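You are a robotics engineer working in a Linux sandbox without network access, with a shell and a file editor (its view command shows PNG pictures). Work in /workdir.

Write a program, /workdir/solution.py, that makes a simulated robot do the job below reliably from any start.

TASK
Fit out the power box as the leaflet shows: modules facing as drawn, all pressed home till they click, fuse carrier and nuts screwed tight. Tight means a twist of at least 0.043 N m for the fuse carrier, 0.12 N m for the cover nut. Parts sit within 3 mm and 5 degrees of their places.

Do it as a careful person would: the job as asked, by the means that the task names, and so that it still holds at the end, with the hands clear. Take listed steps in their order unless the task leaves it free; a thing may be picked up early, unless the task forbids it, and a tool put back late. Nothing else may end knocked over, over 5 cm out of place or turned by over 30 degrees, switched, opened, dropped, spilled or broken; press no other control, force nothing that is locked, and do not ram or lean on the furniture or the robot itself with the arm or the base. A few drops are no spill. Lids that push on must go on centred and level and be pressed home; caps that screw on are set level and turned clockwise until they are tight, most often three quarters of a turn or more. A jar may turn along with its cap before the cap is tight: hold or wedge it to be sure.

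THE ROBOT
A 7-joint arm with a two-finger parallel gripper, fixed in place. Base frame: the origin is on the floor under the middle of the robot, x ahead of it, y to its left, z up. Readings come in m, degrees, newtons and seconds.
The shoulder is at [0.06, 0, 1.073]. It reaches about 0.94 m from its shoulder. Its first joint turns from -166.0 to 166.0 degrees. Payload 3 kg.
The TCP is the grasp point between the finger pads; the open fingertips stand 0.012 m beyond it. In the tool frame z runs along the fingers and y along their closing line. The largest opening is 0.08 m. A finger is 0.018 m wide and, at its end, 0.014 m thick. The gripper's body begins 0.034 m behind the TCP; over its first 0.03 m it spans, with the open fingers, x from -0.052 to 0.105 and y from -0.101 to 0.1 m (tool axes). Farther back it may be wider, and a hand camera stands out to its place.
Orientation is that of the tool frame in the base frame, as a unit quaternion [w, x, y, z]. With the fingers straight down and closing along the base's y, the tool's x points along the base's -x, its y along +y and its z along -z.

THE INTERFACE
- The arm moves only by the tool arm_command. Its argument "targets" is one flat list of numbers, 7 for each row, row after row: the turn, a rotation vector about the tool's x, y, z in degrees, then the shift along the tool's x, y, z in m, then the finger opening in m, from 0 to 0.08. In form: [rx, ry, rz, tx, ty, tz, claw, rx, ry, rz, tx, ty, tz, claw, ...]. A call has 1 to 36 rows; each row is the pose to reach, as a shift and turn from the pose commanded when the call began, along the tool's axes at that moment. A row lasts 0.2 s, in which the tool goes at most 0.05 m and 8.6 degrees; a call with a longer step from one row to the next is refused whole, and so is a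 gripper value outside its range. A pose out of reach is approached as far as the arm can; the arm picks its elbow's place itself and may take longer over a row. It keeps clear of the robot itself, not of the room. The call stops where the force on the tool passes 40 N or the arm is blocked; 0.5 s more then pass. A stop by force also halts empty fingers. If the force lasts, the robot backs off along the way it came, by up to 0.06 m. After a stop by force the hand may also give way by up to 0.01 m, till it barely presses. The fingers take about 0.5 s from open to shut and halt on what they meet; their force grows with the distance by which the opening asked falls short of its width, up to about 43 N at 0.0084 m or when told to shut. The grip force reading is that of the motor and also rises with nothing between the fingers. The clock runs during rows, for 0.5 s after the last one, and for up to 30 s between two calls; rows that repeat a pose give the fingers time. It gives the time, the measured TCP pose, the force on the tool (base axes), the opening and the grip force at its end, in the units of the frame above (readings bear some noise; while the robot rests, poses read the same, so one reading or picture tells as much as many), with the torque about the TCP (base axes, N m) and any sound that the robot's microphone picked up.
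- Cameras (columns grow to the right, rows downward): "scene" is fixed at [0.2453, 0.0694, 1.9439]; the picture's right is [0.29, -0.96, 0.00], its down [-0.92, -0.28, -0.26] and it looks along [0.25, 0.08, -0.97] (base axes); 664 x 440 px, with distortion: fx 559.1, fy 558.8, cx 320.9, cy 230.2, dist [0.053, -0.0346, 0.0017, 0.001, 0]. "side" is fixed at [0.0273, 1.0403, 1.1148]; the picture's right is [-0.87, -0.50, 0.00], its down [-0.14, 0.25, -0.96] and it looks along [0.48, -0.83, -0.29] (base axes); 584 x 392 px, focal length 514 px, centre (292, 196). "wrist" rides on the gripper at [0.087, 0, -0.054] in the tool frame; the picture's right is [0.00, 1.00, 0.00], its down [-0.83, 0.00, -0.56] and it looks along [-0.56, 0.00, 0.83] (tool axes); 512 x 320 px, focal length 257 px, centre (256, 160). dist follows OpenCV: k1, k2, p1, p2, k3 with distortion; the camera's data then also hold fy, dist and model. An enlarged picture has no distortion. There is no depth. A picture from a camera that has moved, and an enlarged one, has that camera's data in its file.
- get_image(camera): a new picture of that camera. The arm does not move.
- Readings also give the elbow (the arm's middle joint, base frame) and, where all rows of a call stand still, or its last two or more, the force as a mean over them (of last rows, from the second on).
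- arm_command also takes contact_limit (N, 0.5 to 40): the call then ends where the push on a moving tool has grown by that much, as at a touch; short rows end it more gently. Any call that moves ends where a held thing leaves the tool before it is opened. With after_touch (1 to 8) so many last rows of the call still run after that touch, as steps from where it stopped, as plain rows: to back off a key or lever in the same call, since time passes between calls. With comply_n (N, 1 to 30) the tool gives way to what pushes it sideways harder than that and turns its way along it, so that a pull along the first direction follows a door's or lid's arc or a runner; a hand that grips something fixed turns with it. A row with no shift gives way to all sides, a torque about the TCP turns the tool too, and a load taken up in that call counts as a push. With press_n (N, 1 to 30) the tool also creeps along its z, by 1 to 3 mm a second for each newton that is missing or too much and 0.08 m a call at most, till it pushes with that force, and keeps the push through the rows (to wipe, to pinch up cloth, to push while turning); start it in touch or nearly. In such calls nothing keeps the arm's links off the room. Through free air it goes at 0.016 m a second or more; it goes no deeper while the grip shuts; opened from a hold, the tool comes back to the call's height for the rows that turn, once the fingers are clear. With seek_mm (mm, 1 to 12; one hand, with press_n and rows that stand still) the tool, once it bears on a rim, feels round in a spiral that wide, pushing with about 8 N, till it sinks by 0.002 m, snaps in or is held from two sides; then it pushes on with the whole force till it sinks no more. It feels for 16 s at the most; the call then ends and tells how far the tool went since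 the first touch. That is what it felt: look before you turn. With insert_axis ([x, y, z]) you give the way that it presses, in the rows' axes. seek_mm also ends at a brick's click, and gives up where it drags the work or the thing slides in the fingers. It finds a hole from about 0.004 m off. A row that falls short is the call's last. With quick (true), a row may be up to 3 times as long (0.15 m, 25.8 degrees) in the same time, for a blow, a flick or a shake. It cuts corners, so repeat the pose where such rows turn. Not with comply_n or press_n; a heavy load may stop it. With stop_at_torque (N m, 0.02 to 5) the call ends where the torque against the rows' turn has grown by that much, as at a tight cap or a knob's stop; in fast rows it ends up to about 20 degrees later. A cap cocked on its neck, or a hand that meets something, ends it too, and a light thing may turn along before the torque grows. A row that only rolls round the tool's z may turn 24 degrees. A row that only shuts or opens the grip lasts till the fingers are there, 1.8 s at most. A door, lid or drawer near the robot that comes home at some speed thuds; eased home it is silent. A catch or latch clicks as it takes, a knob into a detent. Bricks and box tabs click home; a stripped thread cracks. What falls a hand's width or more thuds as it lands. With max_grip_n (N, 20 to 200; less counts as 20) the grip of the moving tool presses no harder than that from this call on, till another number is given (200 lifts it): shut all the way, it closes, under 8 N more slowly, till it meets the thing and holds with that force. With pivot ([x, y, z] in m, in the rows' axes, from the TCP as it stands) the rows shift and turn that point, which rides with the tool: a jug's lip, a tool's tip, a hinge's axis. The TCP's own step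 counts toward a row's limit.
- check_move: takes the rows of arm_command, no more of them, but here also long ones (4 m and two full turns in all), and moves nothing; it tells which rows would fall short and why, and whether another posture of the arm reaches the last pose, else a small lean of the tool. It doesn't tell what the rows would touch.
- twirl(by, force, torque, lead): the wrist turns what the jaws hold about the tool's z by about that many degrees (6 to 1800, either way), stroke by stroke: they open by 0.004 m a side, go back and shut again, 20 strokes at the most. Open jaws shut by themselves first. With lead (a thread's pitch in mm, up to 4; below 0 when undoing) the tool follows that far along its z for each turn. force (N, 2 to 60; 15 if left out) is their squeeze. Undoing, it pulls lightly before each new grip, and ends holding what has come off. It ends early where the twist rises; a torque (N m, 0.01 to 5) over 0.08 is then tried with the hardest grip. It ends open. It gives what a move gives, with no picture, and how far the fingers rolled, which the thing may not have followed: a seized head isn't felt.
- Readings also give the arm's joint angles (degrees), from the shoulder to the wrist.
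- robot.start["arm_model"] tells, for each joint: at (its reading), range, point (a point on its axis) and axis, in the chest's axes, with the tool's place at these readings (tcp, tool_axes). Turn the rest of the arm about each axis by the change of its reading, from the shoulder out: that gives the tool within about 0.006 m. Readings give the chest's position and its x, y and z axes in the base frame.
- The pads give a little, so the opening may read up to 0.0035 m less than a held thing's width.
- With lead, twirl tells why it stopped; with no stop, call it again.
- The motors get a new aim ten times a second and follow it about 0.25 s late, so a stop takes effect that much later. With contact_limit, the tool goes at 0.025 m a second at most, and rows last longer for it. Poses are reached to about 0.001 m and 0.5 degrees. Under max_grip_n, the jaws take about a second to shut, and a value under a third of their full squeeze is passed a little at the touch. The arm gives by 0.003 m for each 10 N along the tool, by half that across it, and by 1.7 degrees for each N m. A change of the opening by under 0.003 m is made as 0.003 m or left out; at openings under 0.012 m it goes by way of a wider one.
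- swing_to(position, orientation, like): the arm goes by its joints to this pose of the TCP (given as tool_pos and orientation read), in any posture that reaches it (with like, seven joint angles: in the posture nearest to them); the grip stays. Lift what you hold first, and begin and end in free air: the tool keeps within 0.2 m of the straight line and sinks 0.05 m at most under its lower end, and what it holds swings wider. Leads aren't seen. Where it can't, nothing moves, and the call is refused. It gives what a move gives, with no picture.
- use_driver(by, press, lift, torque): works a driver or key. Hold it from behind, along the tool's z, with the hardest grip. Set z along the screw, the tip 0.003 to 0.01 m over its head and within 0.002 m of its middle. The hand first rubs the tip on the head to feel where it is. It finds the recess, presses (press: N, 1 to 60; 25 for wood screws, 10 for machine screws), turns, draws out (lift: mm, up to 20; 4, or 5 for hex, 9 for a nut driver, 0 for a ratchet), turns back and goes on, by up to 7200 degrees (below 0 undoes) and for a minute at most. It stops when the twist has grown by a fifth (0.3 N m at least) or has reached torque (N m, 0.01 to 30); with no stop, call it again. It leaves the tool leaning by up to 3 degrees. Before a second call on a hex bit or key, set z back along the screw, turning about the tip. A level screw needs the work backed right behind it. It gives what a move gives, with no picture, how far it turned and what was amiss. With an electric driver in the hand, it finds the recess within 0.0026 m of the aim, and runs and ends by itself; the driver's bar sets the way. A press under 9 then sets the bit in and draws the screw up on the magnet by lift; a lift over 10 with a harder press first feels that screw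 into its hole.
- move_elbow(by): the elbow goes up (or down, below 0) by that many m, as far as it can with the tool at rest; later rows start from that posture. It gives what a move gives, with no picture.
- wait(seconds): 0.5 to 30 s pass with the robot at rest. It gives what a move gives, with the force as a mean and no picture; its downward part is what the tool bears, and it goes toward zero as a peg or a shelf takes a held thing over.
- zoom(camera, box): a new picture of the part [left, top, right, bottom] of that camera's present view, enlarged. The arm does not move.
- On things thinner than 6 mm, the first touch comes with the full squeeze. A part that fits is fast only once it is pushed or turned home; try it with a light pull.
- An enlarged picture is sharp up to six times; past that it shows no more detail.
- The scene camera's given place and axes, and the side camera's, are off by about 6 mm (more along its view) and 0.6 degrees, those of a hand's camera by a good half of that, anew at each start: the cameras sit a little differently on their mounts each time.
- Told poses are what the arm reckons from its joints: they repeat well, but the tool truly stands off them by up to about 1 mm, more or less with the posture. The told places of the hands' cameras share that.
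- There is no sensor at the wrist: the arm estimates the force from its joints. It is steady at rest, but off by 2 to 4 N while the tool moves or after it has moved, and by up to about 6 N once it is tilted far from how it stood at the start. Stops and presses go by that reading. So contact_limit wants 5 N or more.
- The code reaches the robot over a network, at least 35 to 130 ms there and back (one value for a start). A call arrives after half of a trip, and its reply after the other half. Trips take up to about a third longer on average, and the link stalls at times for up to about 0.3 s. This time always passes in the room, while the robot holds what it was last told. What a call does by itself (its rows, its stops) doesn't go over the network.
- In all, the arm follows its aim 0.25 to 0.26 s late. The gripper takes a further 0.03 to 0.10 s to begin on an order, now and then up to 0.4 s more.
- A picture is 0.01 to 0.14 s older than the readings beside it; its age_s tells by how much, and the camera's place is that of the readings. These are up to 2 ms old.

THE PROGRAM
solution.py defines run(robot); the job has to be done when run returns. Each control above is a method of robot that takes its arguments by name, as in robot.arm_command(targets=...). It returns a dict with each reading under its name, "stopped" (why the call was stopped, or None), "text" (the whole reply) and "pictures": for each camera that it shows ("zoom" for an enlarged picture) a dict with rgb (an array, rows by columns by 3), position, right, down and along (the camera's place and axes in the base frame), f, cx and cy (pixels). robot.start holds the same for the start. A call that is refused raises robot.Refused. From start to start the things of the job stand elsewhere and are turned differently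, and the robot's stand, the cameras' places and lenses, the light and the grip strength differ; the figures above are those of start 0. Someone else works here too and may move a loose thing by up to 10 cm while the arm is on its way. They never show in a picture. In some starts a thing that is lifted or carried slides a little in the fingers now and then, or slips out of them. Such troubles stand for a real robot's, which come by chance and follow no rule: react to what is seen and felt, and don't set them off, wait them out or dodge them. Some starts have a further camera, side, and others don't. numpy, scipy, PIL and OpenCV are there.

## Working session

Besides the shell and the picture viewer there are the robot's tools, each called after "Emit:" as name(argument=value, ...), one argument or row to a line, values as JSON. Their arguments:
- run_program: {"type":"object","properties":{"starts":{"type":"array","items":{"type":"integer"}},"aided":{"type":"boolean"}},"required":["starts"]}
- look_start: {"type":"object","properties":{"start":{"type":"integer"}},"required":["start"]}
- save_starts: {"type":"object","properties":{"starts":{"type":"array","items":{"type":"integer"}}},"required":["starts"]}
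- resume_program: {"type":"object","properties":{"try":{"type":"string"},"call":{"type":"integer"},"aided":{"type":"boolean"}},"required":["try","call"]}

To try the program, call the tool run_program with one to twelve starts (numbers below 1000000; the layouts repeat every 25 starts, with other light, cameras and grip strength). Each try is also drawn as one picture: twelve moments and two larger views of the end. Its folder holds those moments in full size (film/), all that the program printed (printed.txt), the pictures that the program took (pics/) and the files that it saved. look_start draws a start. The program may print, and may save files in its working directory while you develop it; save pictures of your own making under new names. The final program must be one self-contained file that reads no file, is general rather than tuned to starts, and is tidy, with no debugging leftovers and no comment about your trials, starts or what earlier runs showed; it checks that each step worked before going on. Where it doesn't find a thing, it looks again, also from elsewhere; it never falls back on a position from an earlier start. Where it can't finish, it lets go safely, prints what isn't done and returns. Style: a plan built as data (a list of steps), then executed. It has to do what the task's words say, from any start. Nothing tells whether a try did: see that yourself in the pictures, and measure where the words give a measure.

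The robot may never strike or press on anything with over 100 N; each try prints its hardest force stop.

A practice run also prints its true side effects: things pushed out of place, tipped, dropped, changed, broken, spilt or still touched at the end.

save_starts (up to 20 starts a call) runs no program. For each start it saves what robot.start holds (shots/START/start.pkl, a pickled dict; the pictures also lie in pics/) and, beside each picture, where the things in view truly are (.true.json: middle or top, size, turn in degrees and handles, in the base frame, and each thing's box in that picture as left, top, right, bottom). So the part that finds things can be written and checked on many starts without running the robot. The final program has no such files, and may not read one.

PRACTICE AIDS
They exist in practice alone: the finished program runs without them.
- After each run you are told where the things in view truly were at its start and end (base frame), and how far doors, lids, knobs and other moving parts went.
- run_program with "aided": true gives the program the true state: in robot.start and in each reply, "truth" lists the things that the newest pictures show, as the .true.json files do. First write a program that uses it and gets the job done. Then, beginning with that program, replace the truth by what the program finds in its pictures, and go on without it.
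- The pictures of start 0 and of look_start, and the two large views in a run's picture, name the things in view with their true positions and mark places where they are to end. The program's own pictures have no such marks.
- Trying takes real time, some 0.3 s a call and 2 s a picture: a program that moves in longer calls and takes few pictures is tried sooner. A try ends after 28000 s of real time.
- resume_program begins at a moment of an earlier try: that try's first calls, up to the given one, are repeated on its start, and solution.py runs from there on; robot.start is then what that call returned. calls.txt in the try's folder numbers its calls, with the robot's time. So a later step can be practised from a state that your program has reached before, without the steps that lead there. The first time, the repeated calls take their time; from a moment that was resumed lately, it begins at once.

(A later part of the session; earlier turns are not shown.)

```bash
cd /workdir; cat parts/f_*.py parts/g_*.py
```

```text
# ---------------------------------------------------------------- moving

ROBOT_BLOCKS = [    # which of link_frames carries it, a block, and how far the robot stands out round that
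    (3, block((-85, -2, -2), (2, 71, 58)), .062), (4, block((-2, -2, -215), (2, 78, 1)), .06), (5, block((0, -8, 0), (88, 38, 10)), .05),
    (7, block((-46, -88, -158), (46, 88, -102)), .002), (7, block((-20, -101, -125), (20, 101, -34)), .004),
    (7, block((-52, -18, -82), (-25, 18, -44)), .003), (7, block((25, -6, -98), (81, 6, -69)), .002),
    (7, CAMERA @ block((-15, -7, -24), (15, 20, 4)), .002),
]
ROOM_BLOCKS = np.array([    # from the box: the table, the wall, and whatever stands on the benches to both sides
    block((-1500, -255, -100), (1500, 445, -45)), block((-1500, 445, -100), (1500, 500, 1500)),
    block((660, -255, -100), (1500, 445, 75)), block((-1500, -255, -100), (-660, 445, 75)),
])


def arm_gap(joints, obstacles):
    """How near the robot, without its fingers, comes to some blocks in a posture."""
    frames = link_frames(joints)
    blocks = np.array([frames[index] @ shape for index, shape, _ in ROBOT_BLOCKS])
    return (gaps(blocks, obstacles).min(1) - [padding for _, _, padding in ROBOT_BLOCKS]).min()


def blocks_of(things):
    return np.concatenate([thing.blocks for thing in things])


class Arm:
    """The robot's controls, in terms of poses."""

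    def __init__(self, robot):
        self.robot, self.reading = robot, robot.start
        self.opening, self.heard = robot.start["width"], ""
        self.idle = self.force      # the force that was last read in free air

    @property
    def pose(self):
        pose = shift(self.reading["tool_pos"])
        pose[:3, :3] = Rotation.from_quat(np.roll(self.reading["orientation"], -1)).as_matrix()
        return pose

    @property
    def joints(self):
        return np.array(self.reading["joint angles"])

    @property
    def width(self):
        return self.reading["width"]

    @property
    def force(self):
        return np.array(self.reading["wrist_force"])

    @property
    def clicked(self):
        """Whether a catch was heard to take, and not to let go again."""
        return self.heard.rfind("snap") > self.heard.rfind("pop")

    def call(self, control, **arguments):
        try:
            self.reading = getattr(self.robot, control)(**arguments)
        except self.robot.Refused as refusal:
            raise Refusal(f"{control} was refused: {refusal}") from refusal
        self.heard += str(self.reading.get("heard") or "")
        return self.reading["stopped"]

    def move(self, pose, step=0.03, rest=0, **options):
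        """Goes straight to a pose, in rows of some length, and rests for some more; tells why it was stopped, if so."""
        six = change(self.pose, pose)
        count = int(np.clip(np.ceil(max(norm(six[:3]) / step, np.degrees(norm(six[3:])) / 6)), 1, 36 - rest))
        shares = [*np.arange(1, count + 1) / count, *[1] * rest]
        rows = [[*np.degrees(six[3:]) * share, *six[:3] * share, self.opening] for share in shares]
        return self.call("arm_command", targets=np.ravel(rows).tolist(), **options)

    def glide(self, pose, **options):
        """A move that is to meet nothing."""
        if stopped := self.move(pose, **options):
            raise Trouble(f"the hand was stopped: {stopped}")

    def touch(self, pose, step=0.002):
        """Goes from free air towards a pose until it meets something."""
        self.idle = self.force
        self.move(pose, step, contact_limit=7)

    def ease(self):
        """Takes most of the downward push off the tool; the force reading is too rough to take all of it off."""
        for _ in range(3):
            push = (self.force - self.idle)[2]
            if push < 10:
                break
            self.move(up(2.3e-4 * (push - 6)) @ self.pose, rest=1)

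    def twirl(self, by, torque, lead):
        """Turns what is between the jaws, and leaves them open; tells whether it took the torque."""
        stopped = self.call("twirl", by=by, force=40, torque=torque, lead=lead)
        self.opening = self.width
        if stopped and "twist" not in stopped:
            raise Trouble(f"the turning was stopped: {stopped}")
        return bool(stopped)

    def grip(self, opening):
        self.opening = float(np.clip(opening, 0, 0.08))
        self.move(self.pose)

    def swing(self, joints):
        """Goes by the joints, in halves where the tool would leave the straight line by much or the robot asks for it."""
        halfway, turning = (self.joints + joints) / 2, abs(joints - self.joints).max()
        start, middle, end = self.pose, link_frames(halfway)[-1], link_frames(joints)[-1]
        if norm((middle - (start + end) / 2)[:3, 3]) < 0.12 and middle[2, 3] > min(start[2, 3], end[2, 3]) - 0.025 and turning < 150:
            try:
                stopped = self.call("swing_to", position=end[:3, 3].tolist(), like=joints.tolist(),
                                    orientation=np.roll(Rotation.from_matrix(end[:3, :3]).as_quat(), 1).tolist())
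            except Refusal:
                if turning < 15:
                    raise
            else:
                if stopped:
                    raise Trouble(f"the hand was stopped: {stopped}")
                return
        self.swing(halfway)
        self.swing(joints)

    def picture(self, middle=None, half=160):
        """The wrist camera's picture, or the part of it that reaches half so many pixels up and down from a middle."""
        if middle is None:
            return self.robot.get_image(camera="wrist")["pictures"]["wrist"]
        half = np.clip(half, 27, 160) * np.array([1.6, 1])
        middle = np.clip(middle, half, [512, 320] - half)
        return self.robot.zoom(camera="wrist", box=np.r_[middle - half, middle + half].tolist())["pictures"]["zoom"]


# ---------------------------------------------------------------- the bench and what is on it

SIDES = ((0, -10), (-70, 35), (90, -5), (90, 45), (-60, 0), (0, 30), (50, 20))      # yaws and pitches to look at a place from


def twins(kind):
    """The kinds that look the same as this one unless they stand upright."""
    return ("fuse", "blank") if kind in ("fuse", "blank") else (kind,)


def aim(point, yaw, pitch, distance):
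    """The tool pose from which the wrist camera sees a point just over its picture's middle."""
    return shift(point) @ Rz(yaw) @ DOWN @ Ry(pitch) @ shift(-apply(CAMERA, unit(np.array([0, -.175, 1])) * distance))


def ways_out(pose, joints):
    """Postures higher up than a pose and nearer to the middle of the arm's reach, the nearest first."""
    outward = (pose[:3, 3] - SHOULDER) * [1, 1, 0]
    poses = [shift(unit(outward) * np.clip(0.5 - norm(outward), -inward, inward)) @ up(lift) @ pose
             for lift, inward in ((.05, .05), (0, .08), (.12, .12), (.12, 0), (.2, .2), (.32, .32))]
    return [[]] + [[way] for pose in poses if (way := posture(pose, joints)) is not None]


class Bench:
    """Knows where things are, looks for them, and moves the hand among them."""

    def __init__(self, arm, kinds):
        self.arm, self.wanted = arm, list(kinds)
        self.mount, self.tint = np.eye(4), np.zeros(3)
        self.box, self.things = None, []
        self.held = None        # a Thing whose pose is in the tool frame
        self.goal = np.eye(4)   # where the hand set out for last
        self.shunned = []       # such goals after which the present step went wrong
        self.surveys = 0        # how many this step has needed
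        self.level = np.eye(4)  # axes, in the tool frame, that were level when it was picked up

    @property
    def table(self):
        return self.box[2, 3] - BOX_HEIGHT

    def others(self, thing=None):
        return [other for other in self.things if other is not thing]

    def alike(self, kind):
        return [thing for thing in self.things if thing.kind in twins(kind) and not thing.mounted]

    def needed(self, kind):
        return sum(map(self.wanted.count, twins(kind)))

    def lacking(self):
        """The kinds of small parts of which fewer are known for sure than the job still needs."""
        return {kind for kind in self.wanted if kind != "cover"
                and sum(thing.likelihood > 1.8 * FINDABLE[kind] for thing in self.alike(kind)) < self.needed(kind)}

    def screens(self, thing=None):
        return self.others(thing) + fingers(self.arm.pose, self.arm.width)

    def obstacles(self, thing=None):
        return np.concatenate([self.box @ ROOM_BLOCKS, blocks_of(self.others(thing))])

    def view(self, point=None, radius=0.0):
        """The wrist camera's view, enlarged to some radius round a point if one is given."""
        if point is None:
            return balance(View(self.arm.picture(), self.mount), self.tint)
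        local = apply(inv(self.arm.pose @ CAMERA @ self.mount), point)
        picture = self.arm.picture(local[:2] / local[2] * 257 + [256, 160], radius / local[2] * 257)
        return balance(View(picture, self.mount), self.tint)

    def is_free(self, route):
        """Whether the robot and what it holds keep their distance from everything on a way through some postures."""
        obstacles = self.obstacles()
        carried = blocks_of(fingers(np.eye(4), self.arm.width) + [self.held] * bool(self.held))
        way = np.vstack([np.linspace(a, b, int(abs(b - a).max() / 3) + 2) for a, b in zip(route, route[1:])])

        def room(joints):
            frames = link_frames(joints)
            return min(arm_gap(joints, obstacles), gaps(frames[-1] @ carried, obstacles).min(), frames[3, 0, 3] - REAR + 0.02)

        needed = np.min([room(way[end]) - 0.003 + 0.001 * abs(way - way[end]).max(1) for end in (0, -1)], 0)
        return all(room(joints) > min(least, 0.02) for joints, least in zip(way, needed))

    def travel(self, pose, like=None):
        """Swings the tool to a pose in free air, as low as is safe."""
        self.goal, start, end = pose, self.arm.joints, posture(pose, like)
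        if end is None:
            raise Trouble("a pose is out of reach")
        routes = [[start, *first, *last, end] for first in ways_out(self.arm.pose, start) for last in ways_out(pose, end)]
        route = next(filter(self.is_free, sorted(routes, key=lambda route: norm(np.diff(route, axis=0), axis=1).sum())), None)
        if route is None:
            raise Trouble("there is no free way to a pose")
        for joints in route[1:]:
            self.arm.swing(joints)

    def can_travel(self, pose):
        try:
            self.travel(pose)
        except Trouble:
            return False
        return True

    def locate_box(self):
        """Looks round for the box, then measures it and the camera's mount from several sides."""
        facing = heading(self.arm.pose[:3, 3] - SHOULDER)
        for azimuth in sorted((-80, -45, 0, 45, 80), key=lambda a: abs(a - facing) + 200 * (abs(a) > 45)):
            ahead = shift(*SHOULDER[:2], 0) @ Rz(azimuth)
            self.arm.swing(posture(ahead @ shift(.38, 0, 1.2) @ DOWN @ Ry(5)))
            box, likeness = find_box(self.view(), ahead @ shift(.55, 0, .785) @ Rz(-90), 0.4, np.arange(-90, 91, 3))
            if likeness > 0.7:
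                break
        else:
            raise Trouble("the box is not to be seen")
        self.box, sightings = box, []
        self.things = [Thing("box", box, mounted=True)]
        self.things += [Thing("leaflet", box @ shift(x, 0.09, -BOX_HEIGHT) @ Rx(60)) for x in (-0.2, 0.2)]     # where it could be
        for yaw, pitch in SIDES:
            if len(sightings) < 4 and self.can_travel(aim(box[:3, 3], heading(box[:3, 3] - SHOULDER) + yaw, pitch, 0.32)):
                view = View(self.arm.picture([256, 115], 115), self.mount)
                seen, _ = find_box(view, self.box, 0.025, np.arange(-4, 5))
                seen, quality = refine(BOX_TOP, seen, view, [.01] * 3 + [.05] * 3, (5, 4, 3, 2, 2))
                if quality > 0.5:
                    sightings.append((view.told, inv(view.pose) @ seen))
                    self.mount, self.box, error = calibrate(sightings, self.box)
        if len(sightings) < 3 or error > 0.003:
            raise Trouble("the views of the box don't agree")
        self.things[0].pose = self.box

    def lookout(self, x, y):
        """The tool pose for a wide view of the table from over a place (from the box), with its near edge at the top."""
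        outward = (apply(self.box, [x, y, 0]) - SHOULDER) * [1, 1, 0]
        eye = SHOULDER * [1, 1, 0] + unit(outward) * np.clip(norm(outward), 0.27, 0.53) + [0, 0, self.table + 0.58]
        lean = np.degrees(np.arctan2(-0.275 - apply(inv(self.box), eye)[1], 0.58)) + 32
        return shift(eye) @ Rz(heading(self.box[:, 1])) @ DOWN @ Ry(34.2 - lean) @ shift(-CAMERA[:3, 3])

    def locate_leaflet(self):
        """Also takes the table's colour, by which all other colours are judged."""
        self.travel(self.lookout(0, -0.16))
        view = self.view()
        self.tint += np.median(sample(view.tints, view.project(apply(self.box, patch([0, 0, -BOX_HEIGHT], .24, .02)))[None])[0], 0)
        self.things[1:] = find_leaflet(self.view(), self.box, self.things[:1] + fingers(self.arm.pose, self.arm.width))

    def note(self, thing, share=1.0):
        """Takes in a thing that was seen, if it has some share of the likelihood asked for, and drops less likely rivals."""
        on_table = (abs(apply(inv(self.box), thing.middle) - TABLE.mean(0)) < np.ptp(TABLE, axis=0) / 2)[:2].all()
        if thing.likelihood < share * FINDABLE[thing.kind] or not on_table:
            return False
        rivals = [other for other in self.things if not other.mounted and max(other.radius, thing.radius) < 0.05 and overlap(thing, other) > 0.009]
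        if any(other.likelihood > thing.likelihood for other in rivals):
            return False
        self.things = [other for other in self.things if other not in rivals] + [thing]
        if len(alike := self.alike(thing.kind)) > max(self.needed(thing.kind), 1):
            self.things.remove(min(alike, key=lambda other: other.likelihood))
        return thing in self.things

    def scan(self, x, least):
        """Finds what lies on the part of the table round some x; least is how odd a spot has to be for a closer look."""
        wide, tried = self.view(), []
        for kind in ("cover", "rack"):
            if kind in (*self.wanted, "rack") and not any(thing.kind == kind for thing in self.things):
                thing = find_flat(kind, wide, apply(self.box, patch([x, 0, -BOX_HEIGHT], 0.27, 0.006)), self.screens())
                if overlap(thing, self.things[0]) < 0.02 and self.note(thing) and kind == "rack":
                    self.scan_rack(thing)
        while len(tried) < 30:
            pixel, oddness = oddest_spot(wide, self.box, self.screens(), tried)
            if oddness < least:
                break
            tried.append(pixel)
            spot = wide.on_level(pixel, self.table + 0.015)
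            if abs(apply(inv(self.box), spot)[0] - x) < 0.42:
                self.note(recognise(self.view(spot, 0.06), spot - [0, 0, 0.015], 0.026, self.wanted, self.screens()))

    def scan_rack(self, rack):
        for x in (-0.09, -0.045, 0.045, 0.09):
            if set(CAPS) & set(self.wanted):
                spot = apply(rack.pose, [x, 0, 0])
                self.note(recognise(self.view(spot, 0.04), spot, 0.012, set(CAPS) & set(self.wanted), self.screens(), 1))

    def two_views(self, point, radius):
        """Views of a place from two clearly different sides, as far as they can be had."""
        views = []
        for yaw, pitch in sorted(SIDES, key=lambda side: abs(side[1] - 24)):
            pose = aim(point, heading(point - SHOULDER) + yaw, pitch, 0.32)
            ray = unit(point - (pose @ CAMERA)[:3, 3])
            if len(views) < 2 and all(ray @ unit(point - view.eye) < 0.9 for view in views) and self.can_travel(pose):
                views.append(self.view(point, radius))
        return views

    def scan_tops(self):
        """Looks for what is lacking on the box, the cover and the rack."""
        if self.needed("cover") and not self.alike("cover") and self.can_travel(self.lookout(0, -0.16)):
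            spots = np.vstack([patch([0, 0, height], 0.2, 0.007) for height in (-0.015, 0.02)])
            self.note(find_flat("cover", self.view(), apply(self.box, spots), self.screens(), lean=24), 2)
        for base in self.things[:1] + self.alike("cover") + self.alike("rack"):
            if self.lacking() and len(views := self.two_views(base.pose[:3, 3], 0.13)) == 2:
                for thing in list(find_on(base, views, self.lacking(), self.things)):
                    thing.likelihood /= 1 + sum(norm(goal[:2, 3] - thing.middle[:2]) < 0.02 for goal in self.shunned)
                    self.note(thing, 0.5 if thing.kind in ("blank", "fuse", "knob") else 1)      # grey on grey

    def survey(self):
        """Forgets the loose things and finds them anew; while a step lasts, each time from elsewhere and more keenly."""
        aside, least = ((0.0, 0.75), (0.12, 0.5), (-0.12, 0.35))[self.surveys % 3]
        self.surveys += 1
        self.arm.grip(0.08)
        known = [thing for thing in self.things if not thing.mounted]
        for x in (0.36, 0, -0.36):
            if self.can_travel(self.lookout(x + aside, abs(aside) - 0.16)):
                self.things = [thing for thing in self.things if thing not in known]
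                self.scan(x + aside, least)
        self.scan_tops()

    def look_round(self):
        self.locate_box()
        self.locate_leaflet()
        self.survey()
        self.surveys = 0

    def loose(self, kind):
        """The part of a kind that lies on the box, or else nearest; looks again, also from elsewhere, if none is known."""
        for look_again in (True, True, True, False):
            if parts := [part for part in self.alike(kind) if part.kind == kind or part.tilt > 20]:
                return min(parts, key=lambda part: (part.middle[2] < self.table + 0.038, part.kind != kind, norm(part.middle - SHOULDER)))
            if look_again:
                self.survey()
        raise Trouble(f"the {kind} is not to be found")

    def study(self, cap):
        """Sees from straight above how a cap lies, since from aside all ways look alike; only its foot has a hole."""
        poses = sorted((aim(cap.middle, yaw, 24, 0.2) for yaw in range(0, 360, 30)), key=lambda pose: apart(self.arm.pose, pose)[1])
        if not any(map(self.can_travel, poses)):
            raise Trouble(f"the {cap.kind} can't be seen from above")
        view = self.view(cap.middle, 0.045)
        seen = recognise(view, np.r_[cap.middle[:2], cap.floor], 0.02, [cap.kind], self.screens(cap))
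        if 25 < seen.tilt < 155:
            mistaken = cap.likelihood == np.inf and seen.pose[:2, 2] @ cap.pose[:2, 2] < -0.5       # it was laid down otherwise
        else:
            mistaken = is_open(seen, view) != (seen.tilt > 90)
        if mistaken:
            seen.pose = seen.pose @ up(CORNERS[cap.kind][:, 2].max()) @ Rx(180)
        return seen

    def observe(self, part):
        """Looks closely at a loose part; gives it as it lies now, or None, forgetting it, if it isn't there."""
        raised = part.floor > self.table + 0.004
        if part.kind in CAPS and not part.studied:
            seen = self.study(part)
        else:
            view, others = self.view(part.middle, part.radius + 0.022), self.screens(part)
            if part.kind in CAPS:
                seen = relocate(part, view, 0.014, others)
            elif part.kind == "cover":
                spread = (.004, .004, .006, .06, .06, .03) if raised or part.tilt > 3 else (.004, .004, .0001, .002, .002, .03)
                seen = likeliest([Thing("cover", fit(part.solids, part.pose, view, others, spread, (6, 4, 2, 0)))], view, others)
            else:
                kinds = set(next(family for family, _ in FAMILIES if part.kind in family)) & set(self.wanted)
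                spots = [np.r_[part.middle[:2], part.floor + lift] for lift in ((0, -.006, .006, .012) if raised else (0,))]
                seen = max((recognise(view, spot, 0.014, kinds, others) for spot in spots), key=lambda thing: thing.likelihood)
        seen.studied = True
        self.things.remove(part)
        if self.note(seen, 0.3 if part.kind in CAPS else 0.5):
            return seen
        self.shunned.append(self.goal)
        return None
```

```bash
cd /workdir; cat parts/h_*.py
```

```text
# ---------------------------------------------------------------- taking and setting down

HOVER = 0.09
GRIP_HEIGHTS = {**dict.fromkeys(NARROW + SQUARE, .0135), "carrier": .015, "lens": .0145, "knob": .015, "nut": .018, "cover": .0255}


@dataclass
class Grasp:
    """A way to take a part: the tool's pose, what the jaws will span at least and at most, and the posture over it."""
    tool: np.ndarray
    least: float
    width: float
    opening: float
    above: np.ndarray
    cost: float


def pitch_of(tool):
    """By how much the tool leans about its closing line; above 0 the camera's side is the high one."""
    return np.degrees(np.arctan2(tool[2, 0], -tool[2, 2]))


def span_along(thing, axis):
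    """Where along an axis the gripped piece of a thing begins and ends."""
    pieces = thing.solids[-1:] if thing.kind == "cover" else thing.solids
    ends = [apply(thing.pose, piece.points) @ axis + side * piece.rounding for piece in pieces for side in (-1, 1)]
    return np.concatenate(ends).min(), np.concatenate(ends).max()


def upright_grips(kind):
    """The tool's poses, from a part, in which it is mounted."""
    aside = 0.015 if kind == "cover" else 0     # so that the ends of its windows are in view
    return up(GRIP_HEIGHTS[kind]) @ Rz(np.arange(0, 360, 15 if kind in ROUND else 180)) @ DOWN @ shift(aside, 0, 0)


def shortfall(kind, in_hand):
    """How far over its seat a part that is held so has to stay, for the fingertips to go no lower than is right."""
    return max(GRIP_HEIGHTS[kind] - 0.013 - min(finger.floor for finger in fingers(inv(in_hand), 0.03)), 0)


def over_floor(tool, floor):
    """A tool pose, raised as far as its fingertips need to clear a floor."""
    return up(max(floor + 0.0025 - fingers(tool, 0)[0].floor, 0)) @ tool


def grip_centre(part):
    return apply(part.pose, [0, 0, {"cover": .021, "carrier": .008}.get(part.kind, .007)])


def grip_lines(part):
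    """The nearly level lines along which the jaws can shut on a part: each one's heading, a point on it, and a cost."""
    centre = grip_centre(part)
    lines = [(part.pose[:3, 1], centre, 0)]
    if part.kind != "cover":
        lines += [(part.pose[:3, 0], centre, 0), (part.pose[:3, 2], part.middle, 1)]
    if part.kind in ROUND and not 25 < part.tilt < 155:
        lines += [((part.pose @ Rz(yaw))[:3, 0], centre, 0) for yaw in (30, 60, 120, 150)]
    return [(heading(axis), point, cost) for axis, point, cost in lines if abs(axis[2]) < 0.35]


def leaning_grips(part):
    """Tool poses with the jaws flat on two opposite sides of a part, at various leans, each with a cost."""
    return [(over_floor(shift(point) @ Rz(line + side) @ DOWN @ Ry(pitch) @ up(-0.003), part.floor), cost)
            for line, point, cost in grip_lines(part) for side in (-90, 90) for pitch in (0, 15, -15, 25, -25, 35, -35, 45, 52, 60)]


def makeshift_grips(part):
    """As leaning_grips, for a part that is hard to get at: askew, high up on it or off its middle."""
    lines = grip_lines(part)
    centre, top = grip_centre(part) if part.kind == "cover" else part.middle, part.corners[:, 2].max()
    for yaw in np.arange(0, 360, 9) + (lines[0][0] if lines else 0):
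        askew = min([abs((yaw - line) % 180 - 90) for line, _, _ in lines], default=0)
        asides = (0,) if askew > 14 else (0, -.03, .03) if part.kind == "cover" else (0, -.009, .009)
        for aside, pitch, high in product(asides, (0, 15, -15, 30, -30, 42, 52, 60), (0, 1, 2)):
            if askew < 10 or part.kind != "cover":
                tool = shift(centre) @ Rz(yaw) @ shift(aside, 0, 0) @ DOWN @ Ry(pitch) @ up(-0.005)
                floor = max(part.floor, top - (1, 0.015, 0.009)[high])
                yield over_floor(tool, floor), (askew / 25) ** 2 + 0.7 * bool(aside) + 0.7 * high


def rests(kind):
    """How a part can be turned to be let go of on the table, those ways first that leave it nearest to upright."""
    if kind in ROUND:       # from a slant, a cap settles on its foot or on its side
        slants = (90, -90, 110, -110) if kind == "carrier" else (0, 20, -20, 32, -32, 90, -90, 110, -110, 125, -125)
        return [Ry(slant) @ Rz(spin) for slant in slants for spin in range(0, 180, 30)]
    return [np.eye(4)] if kind == "cover" else [*Ry([0, 81, -81]), *Rx([75, -75]), *Ry([103, -103]), *Rx([103, -103])]


def can_rest(in_hand, rest):
    """Whether the hand is clear of the table when what it holds so is turned as a rest says."""
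    tool = rest @ inv(in_hand)
    return abs(tool[2, 1]) < 0.3 and -40 < pitch_of(tool) < 62


class Handler(Bench):
    """Picks parts up, and turns them over on the table until they can be taken the way that they are mounted."""

    def approach(self, tool, opening, part=None, nearest=0.0005):
        """The posture over a tool pose from which the hand comes straight down to it, and its cost; None if it can't."""
        joints = posture(tool)
        above = None if joints is None else posture(up(HOVER) @ tool, joints)
        if above is None or abs(above - joints).max() > 45:
            return None
        obstacles = self.obstacles(part)
        hand = min(arm_gap(joints, obstacles), arm_gap(above, obstacles))
        tips = gaps(blocks_of(fingers(tool, opening)), obstacles[1:]).min()
        if hand < nearest or tips < 0.0005:
            return None
        cost = (strain(joints) + strain(above)) / 2 + 0.01 / (hand + 0.005) + 0.004 / (tips + 0.003) + 2 * (1 + tool[2, 2]) ** 2
        return above, cost + sum(distance < 0.02 and angle < 12 for distance, angle in (apart(goal, up(HOVER) @ tool) for goal in self.shunned))

    def grasp(self, part, tool, cost, firm):
        """The Grasp for a tool pose, centred between the part's sides; None if there is no room for it."""
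        closing = tool[:3, 1]
        low, high = span_along(part, closing)
        tool, width = shift(closing * ((low + high) / 2 - tool[:3, 3] @ closing)) @ tool, high - low
        for slack, tight in ((0.014, 0), (0.007, 1)):
            if width + slack <= 0.08 and (way := self.approach(tool, width + slack, part, 0.0005 if firm else -0.003)):
                turning = apart(self.arm.pose, tool)[1]
                cost += way[1] + tight + 0.7 * (turning > 12) + turning / 300
                return Grasp(tool, width - 0.006 if firm else 0.008, width, width + slack, way[0], cost)
        return None

    def grasps(self, part, grips, firm=True):
        return sorted(filter(None, (self.grasp(part, *grip, firm) for grip in grips)), key=lambda grasp: grasp.cost)

    def delivery(self, kind, in_hand, width, place):
        """For a part that is held so: its pose at its place, the posture over it and the cost; None if there is none."""
        turns = range(0, 360, 15) if kind in ROUND else (0,) if kind in ("socket", "dimmer", "switch", "main switch", "data") else (0, 180)
        short = up(shortfall(kind, in_hand) + 0.001)
        ways = [(place @ Rz(yaw), self.approach(short @ place @ Rz(yaw) @ inv(in_hand), width + 0.008)) for yaw in turns]
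        return min(((pose, *way) for pose, way in ways if way), key=lambda option: option[2], default=None)

    def final_grasp(self, part, place):
        """The best Grasp with which a part can go straight to its place; None if there is none."""
        frame = part.pose if part.kind == "cover" else shift(part.pose[:3, 3]) @ Rz(heading(part.pose[:, 0]))
        tools = frame @ upright_grips(part.kind) if part.tilt < (40 if part.kind == "cover" else 12) else []
        grips = leaning_grips(part) if part.kind == "carrier" and part.tilt < 135 else [(tool, 0) for tool in tools]
        options = []
        for grasp in self.grasps(part, grips):
            if len(options) < 6 and (way := self.delivery(part.kind, inv(grasp.tool) @ part.pose, grasp.width, place)):
                options.append((grasp.cost + way[2], grasp))
        return min(options, key=lambda option: option[0], default=(0, None))[1]

    def open_spots(self, part):
        """Some places on the table, well within reach, with much room round them and not far from the part."""
        spots = apply(self.box, [[x, y, -BOX_HEIGHT] for x in np.arange(-.5, .51, .025) for y in np.arange(-.15, .3, .025)])
        room = gaps(shift(spots) @ block((-1, -1, 1), (1, 1, 60)), blocks_of(self.others(part))).min(1) - part.radius
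        reach = norm((spots - SHOULDER)[:, :2], axis=1)
        way = norm(spots - part.middle, axis=1) + norm(spots - self.box[:3, 3], axis=1)
        cost = 0.04 / np.clip(room, 1e-4, 0.09) + 8 * np.maximum(abs(reach - 0.5) - 0.1, 0) + way
        chosen = []
        for i in np.argsort(cost):
            if room[i] > 0.01 and len(chosen) < 4 and all(norm(spots[i] - spot) > 0.06 for spot in chosen):
                chosen.append(spots[i])
        return chosen

    def outlook(self, part):
        """The cost of standing a part up from where it lies, or of laying it down if it is upside down."""
        if part.tilt < 12:
            return 0
        goals = rests(part.kind) if part.tilt > 155 else [np.eye(4)]
        grips = [grip for grip in leaning_grips(part) if any(can_rest(inv(grip[0]) @ part.pose, goal) for goal in goals)]
        return min([grasp.cost for grasp in self.grasps(part, grips)], default=10)

    def landings(self, part, in_hand, width, rest, like):
        """The ways to set a part that is held so down in a rest, from a posture like this: each one's cost and pose."""
        rest = resting(part.kind, rest)
        for rank, spot in enumerate(self.open_spots(part)):
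            for yaw in heading(spot - SHOULDER) - heading((rest @ inv(in_hand))[:, 1]) + 90 + np.arange(-120, 211, 30):
                pose = shift(spot) @ Rz(yaw) @ rest
                if way := self.approach(pose @ inv(in_hand), width + 0.014, part):
                    yield way[1] + 0.2 * rank + abs(way[0] - like).max() / 150 + self.outlook(Thing(part.kind, pose)), pose

    def regrasp(self, part):
        """A Grasp, and a pose on the open table to set the part down in: as nearly upright as one move can make it."""
        grasps, ways = self.grasps(part, leaning_grips(part)), [*rests(part.kind), part.pose]
        if not grasps:
            grasps, ways = self.grasps(part, makeshift_grips(part), firm=False), [part.pose]
        for rest in ways:
            options = []
            for grasp in grasps:
                if len(options) < 50 and can_rest(inv(grasp.tool) @ part.pose, rest):
                    options += [(grasp.cost + cost, grasp, pose) for cost, pose in
                                self.landings(part, inv(grasp.tool) @ part.pose, grasp.width, rest, grasp.above)]
            if options:
                return min(options, key=lambda option: option[0])[1:]
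        raise Trouble(f"there is no way to take the {part.kind}")

    def pick(self, part, grasp):
        """From over the part: comes down on it, grips it and lifts it."""
        self.arm.opening = grasp.opening
        closing = grasp.tool[:3, 1]
        self.arm.glide(shift(0.04 * unit([0, 0, 1] - closing * closing[2])) @ grasp.tool)
        self.arm.touch(grasp.tool, 0.004)
        if apart(self.arm.pose, grasp.tool)[0] > 0.005:
            raise Trouble(f"the hand met something on its way down to the {part.kind}")
        self.arm.grip(0)
        if not grasp.least < self.arm.width < grasp.width + 0.003:
            raise Trouble(f"the jaws missed the {part.kind}")
        self.things.remove(part)
        self.held = Thing(part.kind, inv(self.arm.pose) @ part.pose)
        self.held.pose[1, 3] = (inv(grasp.tool) @ part.pose)[1, 3]
        self.level = Ry(-pitch_of(grasp.tool))
        self.arm.glide(up(HOVER) @ self.arm.pose, step=0.02)

    def check_hold(self):
        if self.arm.width < 0.007:
            raise Trouble(f"the {self.held.kind} has left the hand")

    def look_in_hand(self, view):
        """Measures how the part sits between the jaws; it may have slid along the pads or turned on them."""
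        tool, held, screens = self.arm.pose, self.held, fingers(self.arm.pose, self.arm.width)
        self.check_hold()
        before, scale = tool @ held.pose, view.scale(apply(tool, held.middle))

        def fitted(guess, rise):
            return refine(held.solids, guess, view, (.002, .001, rise, .015, .08, .015), [2 * scale, 1.2 * scale, 2.5, 2], screens, tool @ self.level)[0]

        def merit(pose):
            distance, angle = apart(before, pose)
            return edge_gain(held.solids, pose, view, screens) - 800 * distance - 0.3 * angle

        turns = shift(-tool[:3, 3]) @ tool @ Ry(np.arange(-24, 25, 4)) @ shift(-held.middle) @ held.pose
        spots = apply(tool, patch([0, 0, 0], 0.01, 0.001)[:, [0, 2, 1]] + held.middle)
        hits = search(held.solids, turns, spots, view, edge_maps(view.image, scale), screens)
        pose = max((fitted(guess, 0.002) for guess in [before, *[pose for _, pose in hits[:3]]]), key=merit)
        if held.kind in ROUND:      # too small to tell its distance by its size, unless it has plainly slid
            unmoved = fitted(before, 1e-5)
            if apart(before, unmoved)[0] < 0.002 and merit(unmoved) > merit(pose) - 12:
                pose = unmoved
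        held.pose = inv(tool) @ pose

    def hand_view(self):
        picture = self.arm.picture() if self.held.kind == "cover" else self.arm.picture([256, 225], 95)
        return balance(View(picture, self.mount), self.tint)

    def let_go(self, slack):
        """Takes the push off, opens the jaws by some slack if they are on something, and draws straight up."""
        self.arm.ease()
        if slack and self.arm.width > 0.003:
            self.arm.grip(self.arm.width + slack)
        self.held = None
        self.arm.glide(up(HOVER) @ self.arm.pose, step=0.02)

    def set_down(self, pose):
        """Sets the held part down in a pose on the table and draws back."""
        self.travel(up(HOVER) @ pose @ inv(self.held.pose))
        self.check_hold()
        tool, part = pose @ inv(self.held.pose), Thing(self.held.kind, pose, np.inf)
        self.arm.glide(up(0.022) @ tool, rest=1)
        self.arm.touch(up(-0.005) @ tool)
        self.let_go(0.014)
        self.things.append(part)
        return part

    def withdraw(self):
        """From wherever a trouble has left the hand: raises it, and puts what it still holds on the open table."""
        if self.held and self.arm.width < 0.007:
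            self.held = None
        if self.box is None:
            return
        if not self.held and self.arm.opening < self.arm.width - 0.003:
            self.arm.ease()
            self.arm.grip(self.arm.width + 0.008)
        stopped = self.arm.move(up(max(self.box[2, 3] + 0.11 - self.arm.pose[2, 3], 0)) @ self.arm.pose, step=0.01)
        if stopped:
            self.let_go(0.008)
        if self.held:
            self.look_in_hand(self.hand_view())
            part = Thing(self.held.kind, self.arm.pose @ self.held.pose)
            for rest in [*rests(part.kind), DOWN @ self.held.pose]:
                if can_rest(self.held.pose, rest) and (ways := list(self.landings(part, self.held.pose, self.arm.width, rest, self.arm.joints))):
                    self.set_down(min(ways, key=lambda way: way[0])[1])
                    return
            raise Trouble(f"there is nowhere to put the {part.kind}")

    def stand_clear(self):
        if self.box is not None:
            self.withdraw()
            self.travel(self.lookout(0, -0.16))

    def fetch(self, kind, place):
        """Ends with a part of this kind in the hand, held so that it can go to its place."""
        part, looks = None, 0       # looks counts the close ones since the part last moved
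        for _ in range(20):
            if part is None or part.kind != kind:
                part, looks = self.loose(kind), 0
            if kind not in CAPS or part.studied:
                grasp, rest = self.final_grasp(part, place), None
                if grasp is None:
                    grasp, rest = self.regrasp(part)
                distance, angle = apart(self.arm.pose, up(HOVER) @ grasp.tool)
                there = distance < 0.025 and angle < 12
                if not there:
                    self.travel(up(HOVER) @ grasp.tool, grasp.above)
                if looks >= (1 if there else 3):
                    self.pick(part, grasp)
                    if rest is None:
                        return
                    part, looks = self.set_down(rest), 0
            part, looks = self.observe(part), looks + 1
            if part and part.tilt > 20 and {kind, part.kind} == {"fuse", "blank"}:
                part.kind = kind
        raise Trouble(f"the {kind} could not be brought into the hand")
```

```bash
cd /workdir; cat parts/i_*.py; cat dev/hooks.py; cat dev/x3.py
```

```text
# ---------------------------------------------------------------- fitting

TRIES = 10


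@dataclass
class Step:
    """A part and its place from the box. Over that place it may meet a rim at the height entry, and is in under sunk."""
    kind: str
    place: np.ndarray
    entry: float
    sunk: float
    finish: str
    torque: float = 0.0
    lead: float = 0.0


class Fitter(Handler):
    """Mounts parts on the box."""

    entered = None      # the part that is in its place but not yet known to be fast
    setbacks = 0        # how many troubles there were since it went in

    def sight_box(self, view):
        """The box's pose as it shows in a view, by its own edges and those of the parts on it."""
        mounted = [thing for thing in self.things if thing.mounted and thing.kind in GRIP_HEIGHTS]
        solids = BOX_TOP + [solid.moved(inv(self.box) @ thing.pose) for thing in mounted for solid in thing.solids if solid.paint != "body"]
        screens = fingers(self.arm.pose, self.arm.width)
        if self.held:
            screens.append(Thing("cover's bars" if self.held.kind == "cover" else self.held.kind, self.arm.pose @ self.held.pose))
        return refine(solids, self.box, view, (.002, .002, .002, .004, .004, .008), (5, 4, 3, 2), screens)[0]

    def align(self, seat, height):
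        """Holds the part some height over its seat (from the box), as seen together; gives the tool's pose when seated."""
        for _ in range(4):
            self.look_in_hand(self.hand_view())
            tool = self.sight_box(self.view()) @ seat @ inv(self.held.pose)
            off, angle = (tool - self.arm.pose)[:3, 3] + [0, 0, height], apart(tool, self.arm.pose)[1]
            if norm(off[:2]) < 0.0006 and angle < 1:
                break
            self.arm.glide(up(height) @ tool, rest=2)
        return tool

    def over(self, tool):
        """How much higher the tool is than a pose."""
        return (self.arm.pose - tool)[2, 3]

    def insert(self, step):
        """Brings the held part to its place and lets it in; gives the tool's pose at which it will be home."""
        way = self.delivery(step.kind, self.held.pose, self.arm.width, self.box @ step.place)
        if way is None:
            raise Trouble(f"the {step.kind} can't reach its place as it is held")
        pose, above, _ = way
        self.travel(up(HOVER) @ pose @ inv(self.held.pose), above)
        self.look_in_hand(self.hand_view())
        self.arm.glide(up(step.entry + 0.007) @ pose @ inv(self.held.pose), rest=2, contact_limit=12)
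        tool = self.align(inv(self.box) @ pose, step.entry + 0.007)
        short = shortfall(step.kind, self.held.pose)
        if short > step.sunk - 0.001:
            raise Trouble(f"the {step.kind} has slid too far between the jaws")
        self.arm.heard = ""
        self.arm.touch(up(short or -0.001) @ tool)
        if self.over(tool) > step.sunk:
            self.check_hold()
            self.arm.move(self.arm.pose, rest=4, press_n=9, seek_mm=4, insert_axis=(-self.arm.pose[2, :3]).tolist())
        self.check_hold()
        if self.over(tool) > step.sunk or norm((self.arm.pose - tool)[:2, 3]) > 0.0045:
            raise Trouble(f"the {step.kind} didn't go into its place")
        self.entered, self.held, self.setbacks = Thing(step.kind, pose, mounted=True), None, 0
        self.things.append(self.entered)
        if short > 0.0005 or tool[2, 2] > -0.995:
            self.let_go(0.008)
            return None
        return tool

    def reach_over(self, height, opening):
        """Goes over the entered part, ready to come straight down to a height on it; gives that tool pose."""
        part = self.entered
        tools = part.pose @ up(height - GRIP_HEIGHTS[part.kind]) @ upright_grips(part.kind)
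        ways = [(tool, *way) for tool in tools if (way := self.approach(tool, opening, part))]
        if not ways:
            raise Trouble(f"the {part.kind} can't be reached in its place")
        tool, above, _ = min(ways, key=lambda way: way[2] + apart(self.arm.pose, way[0])[1] / 300)
        self.travel(up(HOVER) @ tool, above)
        self.arm.opening = opening
        self.arm.glide(up(0.03) @ tool, rest=2)
        return tool

    def press_home(self):
        """Pushes ever harder until the part clicks, and lets go of it."""
        for force in (15, 22, 30, 30):
            if not self.arm.clicked:
                self.arm.move(self.arm.pose, rest=6, press_n=force)
        for _ in range(5):
            if not self.arm.clicked and self.arm.move(up(-0.001) @ self.arm.pose, rest=1):
                break
        self.let_go(0.008)

    def snap(self, step, tool):
        """Presses the part home with the grip that brought it; failing that, with the shut fingertips on its top."""
        if tool is not None:
            self.press_home()
        if not self.arm.clicked:
            self.arm.touch(up(-0.002) @ self.reach_over(CORNERS[step.kind][:, 2].max() + 0.012, 0.0))
            self.press_home()
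        if not self.arm.clicked:
            raise Trouble(f"the {step.kind} didn't click")

    def screw(self, step, tool):
        """Runs the part down its thread until it takes the twist asked for, and turns on a little for a margin."""
        if tool is None:
            width = np.ptp(CORNERS[step.kind][:, 0])
            tool = self.reach_over(GRIP_HEIGHTS[step.kind], width + 0.012)
            self.arm.touch(up(0.004) @ tool)
            self.arm.grip(0)
            if abs(self.arm.width - width) > 0.004:
                self.forget_entered()
                raise Trouble(f"the {step.kind} is no longer in its place")
        self.arm.move(self.arm.pose, rest=4, press_n=5)
        for by, lead in ((360, step.lead), *[(1080, step.lead / 4)] * 3):
            if self.arm.twirl(by, step.torque, lead):
                break
            self.arm.glide(up(-self.over(tool)) @ self.arm.pose, step=0.004)
        else:
            raise Trouble(f"the {step.kind} didn't come tight")
        self.arm.twirl(45, 1.5 * step.torque, step.lead / 4)
        self.let_go(0)

    def lay(self, step, tool):
        if tool is not None:
            self.let_go(0.008)

    def sight_entered(self):
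        """Whether the entered part is to be seen at its place, and whether it sits right there."""
        part = self.entered
        view, others = self.view(part.middle, part.radius + 0.03), self.screens(part)
        pose = self.sight_box(view) @ inv(self.box) @ part.pose
        guesses = [Thing(part.kind, fit(part.solids, up(height) @ pose, view, others, (.002, .002, .002, .03, .03, .03), (2, 1.2, 0)))
                   for height in (0, 0.004, 0.008)]
        seen = likeliest(guesses, view, others)
        if seen.likelihood < guesses[0].likelihood + 120:
            seen = guesses[0]
        there, (distance, angle) = seen.likelihood > -150, apart(pose, seen.pose)
        return there, there and distance < 0.003 and angle < 5

    def forget_entered(self):
        self.things.remove(self.entered)
        self.entered = None

    def fit_part(self, step):
        """One try at a step, from where an earlier one left it."""
        tool = None
        if self.entered is None:
            self.fetch(step.kind, self.box @ step.place)
            tool = self.insert(step)
        getattr(self, step.finish)(step, tool)
        if not self.sight_entered()[1]:
            raise Trouble(f"the {step.kind} doesn't sit in its place")
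        self.entered = None
        self.wanted.remove(step.kind)
        self.shunned, self.surveys = [], 0

    def recover(self):
        """Frees the hand and looks round anew; a pushed-in part that gives trouble twice is to be taken out again."""
        self.withdraw()
        if self.entered:
            self.setbacks += 1
            if not self.sight_entered()[0] or self.setbacks > 1 and self.entered.kind not in ("carrier", "nut"):
                self.forget_entered()
        if self.entered is None and len(self.things) > 3:
            self.survey()

    def persist(self, name, action):
        """Does something, and after a trouble tries it again; tells whether it worked."""
        for attempt in range(TRIES):
            try:
                if attempt:
                    self.recover()
                action()
                return True
            except Exception as trouble:        # a fit that breaks down on an odd picture is a trouble, too
                print(f"{name}, try {attempt + 1}: {trouble}")
                self.shunned.append(self.goal)
        return False


PLAN = [
    *[Step(kind, place, .020, .0165, "snap") for kind, place in zip(("socket", "switch", "socket", "switch", "dimmer"), BACK_ROW)],
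    *[Step(kind, place, .020, .0165, "snap") for kind, place in
      zip(("fuse", "blank", "main switch", "lamp", "charger", "charger", "data", "data"), FRONT_ROW)],
    Step("carrier", FRONT_ROW[0] @ up(.012), .022, .012, "screw", torque=0.043, lead=2.0),
    Step("lens", FRONT_ROW[3] @ up(.012), .006, .0038, "snap"),
    Step("knob", BACK_ROW[4] @ up(.012), .009, .006, "snap"),
    Step("cover", np.eye(4), .017, .004, "lay"),
    *[Step("nut", stud @ up(.008), .009, .007, "screw", torque=0.12, lead=0.8) for stud in STUDS],
]


def carry_out(fitter, steps):
    """Takes the steps in their order, and tells which are left undone."""
    steps = list(steps)
    while steps and fitter.persist(steps[0].kind, lambda: fitter.fit_part(steps[0])):
        steps.pop(0)
    return steps


def run(robot):
    fitter = Fitter(Arm(robot), [step.kind for step in PLAN])
    undone = carry_out(fitter, PLAN) if fitter.persist("looking round", fitter.look_round) else PLAN
    fitter.persist("clearing the hand", fitter.stand_clear)
    print("Not done: " + ", ".join(step.kind for step in undone) if undone else "The power box is fitted out.")


# ================================================================ development hooks
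import pickle, time, os, traceback, base64
np.set_printoptions(suppress=True, linewidth=200, precision=1)
LOG = open('log.txt', 'w'); DEV = dict(calls=0, pics=0, f=None, t0=time.time())
say = print
def print(*a):
    f = DEV['f']; say('[%d %.0fs]' % (DEV['calls'], f.arm.reading['time'] if f else 0), *a, file=LOG, flush=True)
def xyzy(T): return np.r_[np.round(T[:3,3]*1000,1), np.round(Rotation.from_matrix(T[:3,:3]).as_euler('ZYX',degrees=True),1)].tolist()
def wrap(cls, name, after=None, before=None):
    old = getattr(cls, name)
    def new(self, *a, **k):
        m = before(self, *a, **k) if before else None
        r = old(self, *a, **k)
        if after: after(self, r, m, *a, **k)
        return r
    setattr(cls, name, new)
def overlay(view, items, text, screens=()):
    im = np.uint8(view.rgb[:, :, ::-1]).copy()
    for solids, pose in items:
        for p in outline(solids, pose, view, screens)[1]: cv2.circle(im, tuple(np.round(p*16).astype(int)), 12, (255,0,255), -1, cv2.LINE_AA, 4)
    cv2.putText(im, '%d %s' % (DEV['calls'], text), (4, 20), 0, .7, (0,255,255), 2)
    cv2.imwrite('o%04d_%s.jpg' % (DEV['calls'], text.split()[0]), im)
def _call(self, r, m, control, **k):
    DEV['calls'] += 1; t = self.reading['text']; head = t[:t.find('time:')].strip().replace('\n', ' ')
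    if head or self.reading.get('heard'): print('     >', control, head[:260], '|', self.reading.get('heard') or '')
wrap(Arm, 'call', _call)
def _pic(self, r, m, *a):
    DEV['calls'] += 1; f = DEV['f']
    if KEEP: pickle.dump(dict(r, tool=self.pose, width=self.width, mount=f.mount, tint=f.tint, box=f.box, things=[(t.kind, t.pose, t.mounted) for t in f.things], held=f.held and (f.held.kind, f.held.pose)), open('p%04d.pkl' % DEV['calls'], 'wb'))
wrap(Arm, 'picture', _pic)
def _view(self, r, m, *a): DEV['view'] = r
wrap(Bench, 'view', _view)
def _note(self, r, m, thing, *a):
    if thing.kind not in ('cover', 'rack') or r:
        print('   saw', thing.kind, round(thing.likelihood), xyzy(inv(self.box) @ thing.pose), '' if r else 'REJECTED')
        overlay(DEV['view'], [(thing.solids, thing.pose)], 'saw %s %d' % (thing.kind, thing.likelihood), self.screens(thing))
wrap(Bench, 'note', _note)
wrap(Bench, 'locate_box', lambda s, r, m: print('box', xyzy(s.box), 'mount', xyzy(s.mount)))
wrap(Bench, 'survey', lambda s, r, m, *a: print('SURVEY', a, 'missing', [k for k in set(s.wanted) if sum(t.kind == k and not t.mounted for t in s.things) < s.wanted.count(k)]))
def _hand(self, r, m, view):
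    d = change(self.held.pose @ inv(m), np.eye(4)); sc = fingers(self.arm.pose, self.arm.width + .002)
    print('   in hand', xyzy(inv(self.held.pose)), 'moved', -d[:3]*1000, -np.degrees(d[3:]), 'gain %.0f' % edge_gain(self.held.solids, self.arm.pose @ self.held.pose, view, sc))
    overlay(view, [(self.held.solids, self.arm.pose @ self.held.pose)], 'hand', sc)
wrap(Handler, 'look_in_hand', _hand, lambda s, v: s.held.pose.copy())
wrap(Handler, 'pick', lambda s, r, m, part, g: print('  picked', part.kind, 'width %.1f of %.1f' % (s.arm.width*1000, g.width*1000), 'pitch %.0f cost %.1f' % (np.degrees(np.arctan2(g.tool[2,0], -g.tool[2,2])), g.cost)))
wrap(Handler, 'set_down', lambda s, r, m, pose: print('  set down', xyzy(inv(s.box) @ pose), 'pitch %.0f' % np.degrees(np.arctan2(s.arm.pose[2,0], -s.arm.pose[2,2]))))
def _sight(self, r, m, view):
    print('   box seen', xyzy(inv(self.box) @ r))
    overlay(view, [(BOX_TOP + [s.moved(inv(self.box) @ t.pose) for t in self.things if t.mounted and t.kind in GRIP_HEIGHTS for s in t.solids], r)], 'box', fingers(self.arm.pose, self.arm.width) + ([Thing(self.held.kind, self.arm.pose @ self.held.pose)] if self.held else []))
wrap(Fitter, 'sight_box', _sight)
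def _state(self, step):
    print('STEP', [i for i, s in enumerate(PLAN) if s is step][0], step.kind, 'real %.0f' % (time.time() - DEV['t0']))
    st = {k: v for k, v in self.__dict__.items() if k not in ('arm', 'things', 'held')}
    st = {k: v for k, v in st.items() if k != 'entered'}
    if not os.path.exists('state%02d.pkl' % [i for i, s in enumerate(PLAN) if s is step][0]): pickle.dump((st, [dict(t.__dict__) for t in self.things], self.arm.opening, DEV['calls']), open('state%02d.pkl' % [i for i, s in enumerate(PLAN) if s is step][0], 'wb'))
wrap(Fitter, 'fit_part', before=_state)
def _touch(self, r, m, pose, step=0): print('   touch short by %.1f' % ((self.pose - pose)[2, 3] * 1000), self.force - self.idle)
wrap(Arm, 'touch', _touch)
wrap(Arm, 'ease', lambda s, r, m: print('   ease', m[0], s.force - s.idle, '%.1f' % ((s.pose - m[1])[2, 3] * 1000)), lambda s: (s.force - s.idle, s.pose))
def _move(self, r, m, pose, step=0, rest=0, **k):
    if 'press_n' in k: print('   press', k['press_n'], 'SEEK' * ('seek_mm' in k), (self.pose - m)[:3, 3] * 1000, self.force - self.idle)
wrap(Arm, 'move', _move, lambda s, *a, **k: s.pose)
wrap(Arm, 'twirl', lambda s, r, m, *a: print('   twirl', a, 'sank %.1f' % ((m - s.pose)[2, 3] * 1000), s.reading['fingers rolled'], r), lambda s, *a: s.pose)
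_lk = likeliest
def likeliest(*a):
    DEV['seen'] = _lk(*a); return DEV['seen']
def _confirm(self, r, m):
    seen = DEV['seen']; view = DEV['view']; d = change(self.entered.pose, seen.pose)
    print('  CONFIRM' if r[1] else '  UNCONFIRMED', seen.kind, round(seen.likelihood), r, d[:3] * 1000, np.degrees(d[3:]))
    overlay(view, [(seen.solids, seen.pose)], 'done', self.screens(self.entered))
wrap(Fitter, 'sight_entered', _confirm)
wrap(Handler, 'withdraw', before=lambda s: print('  WITHDRAW', s.held and s.held.kind, s.arm.width, s.box is not None and xyzy(inv(s.box) @ s.arm.pose)))
_init = Bench.__init__
def _newinit(self, *a): _init(self, *a); DEV['f'] = self
Bench.__init__ = _newinit
def restore(robot, blob):
    st, things, opening, DEV['calls'] = pickle.loads(base64.b64decode(blob))
    f = Fitter(Arm(robot), []); f.__dict__.update(st); f.things = [Thing(**t) for t in things]; f.arm.opening = opening
    return f
_hh = is_open
def is_open(thing, view):
    r = _hh(thing, view); print('    hollowness', thing.kind, int(r)); return r
_sw = Arm.swing
def _swing(self, joints):
    a, t = self.joints, self.reading['time']
    try: _sw(self, joints)
    except Trouble as e: print('     SWING FAILED', a, joints, e); raise
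    if abs(self.joints - joints).max() > 25: print('     odd swing', a, joints, self.joints, '%.1f' % (self.reading['time'] - t))
Arm.swing = _swing
def traced(cls, name):
    old = getattr(cls, name)
    def new(self, *a):
        try: return old(self, *a)
        except Trouble: raise
        except Exception: print(traceback.format_exc()); raise
    setattr(cls, name, new)
for name in ('fit_part', 'recover', 'look_round', 'stand_clear'): traced(Fitter, name)
real_run = run
def run(robot):
    try: (dev_run if 'dev_run' in globals() else real_run)(robot)
    except Exception: print(traceback.format_exc()); say('CRASH', traceback.format_exc()[-300:])
    print('END real %.0f' % (time.time() - DEV['t0']))
KEEP = True
def dev_run(robot):
    f = Fitter(Arm(robot), [s.kind for s in PLAN]); arm = f.arm
    seed = int(abs(arm.joints[0]) * 10 + abs(arm.joints[3]) * 1000 + robot.start['pictures']['wrist']['rgb'].sum() % 1000); rng = np.random.default_rng(seed)
    todo = [PLAN[i] for i in (*rng.choice([0, 2, 4, 5, 6, 7, 8, 9, 10, 11, 12], 2, replace=False), 13, *rng.choice([14, 15, 17, 18], 2, replace=False), 16)]
    old = Fitter.insert; globals()['TRIES'] = 6
    def insert(self, step):
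        if not any(s is step for s in todo): return old(self, step)
        todo[:] = [s for s in todo if s is not step]
        pose, above, _ = self.delivery(step.kind, self.held.pose, arm.width, self.box @ step.place)
        self.travel(up(HOVER) @ pose @ inv(self.held.pose), above)
        local = (inv(self.box) @ pose)[:3, 3]
        if step.kind == 'cover': d = np.r_[rng.uniform(-.1, .1), rng.uniform(-.06, 0.02), .05]; yaw = rng.uniform(-40, 40)
        else: d = np.r_[-local[:2] * rng.uniform(0, .6) + rng.normal(size=2) * .008, step.entry + .02 + .012 * (step.kind == 'nut')]; yaw = rng.uniform(-30, 30)
        if step.kind != 'cover' and rng.random() < .3: d = np.r_[rng.normal(size=2) * .001, step.entry + .007]; yaw = 0
        arm.glide(shift(self.box[:3, :3] @ d) @ pose @ Rz(yaw) @ inv(self.held.pose), rest=1)
        print('DROP', step.kind, xyzy(inv(self.box) @ arm.pose @ self.held.pose))
        arm.grip(.08); self.held = None
        raise Trouble('injected drop')
    Fitter.insert = insert
    undone = carry_out(f, PLAN) if f.persist("looking round", f.look_round) else PLAN
    f.persist("clearing the hand", f.stand_clear)
    print("Not done: " + ", ".join(step.kind for step in undone) if undone else "The power box is fitted out.")
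```

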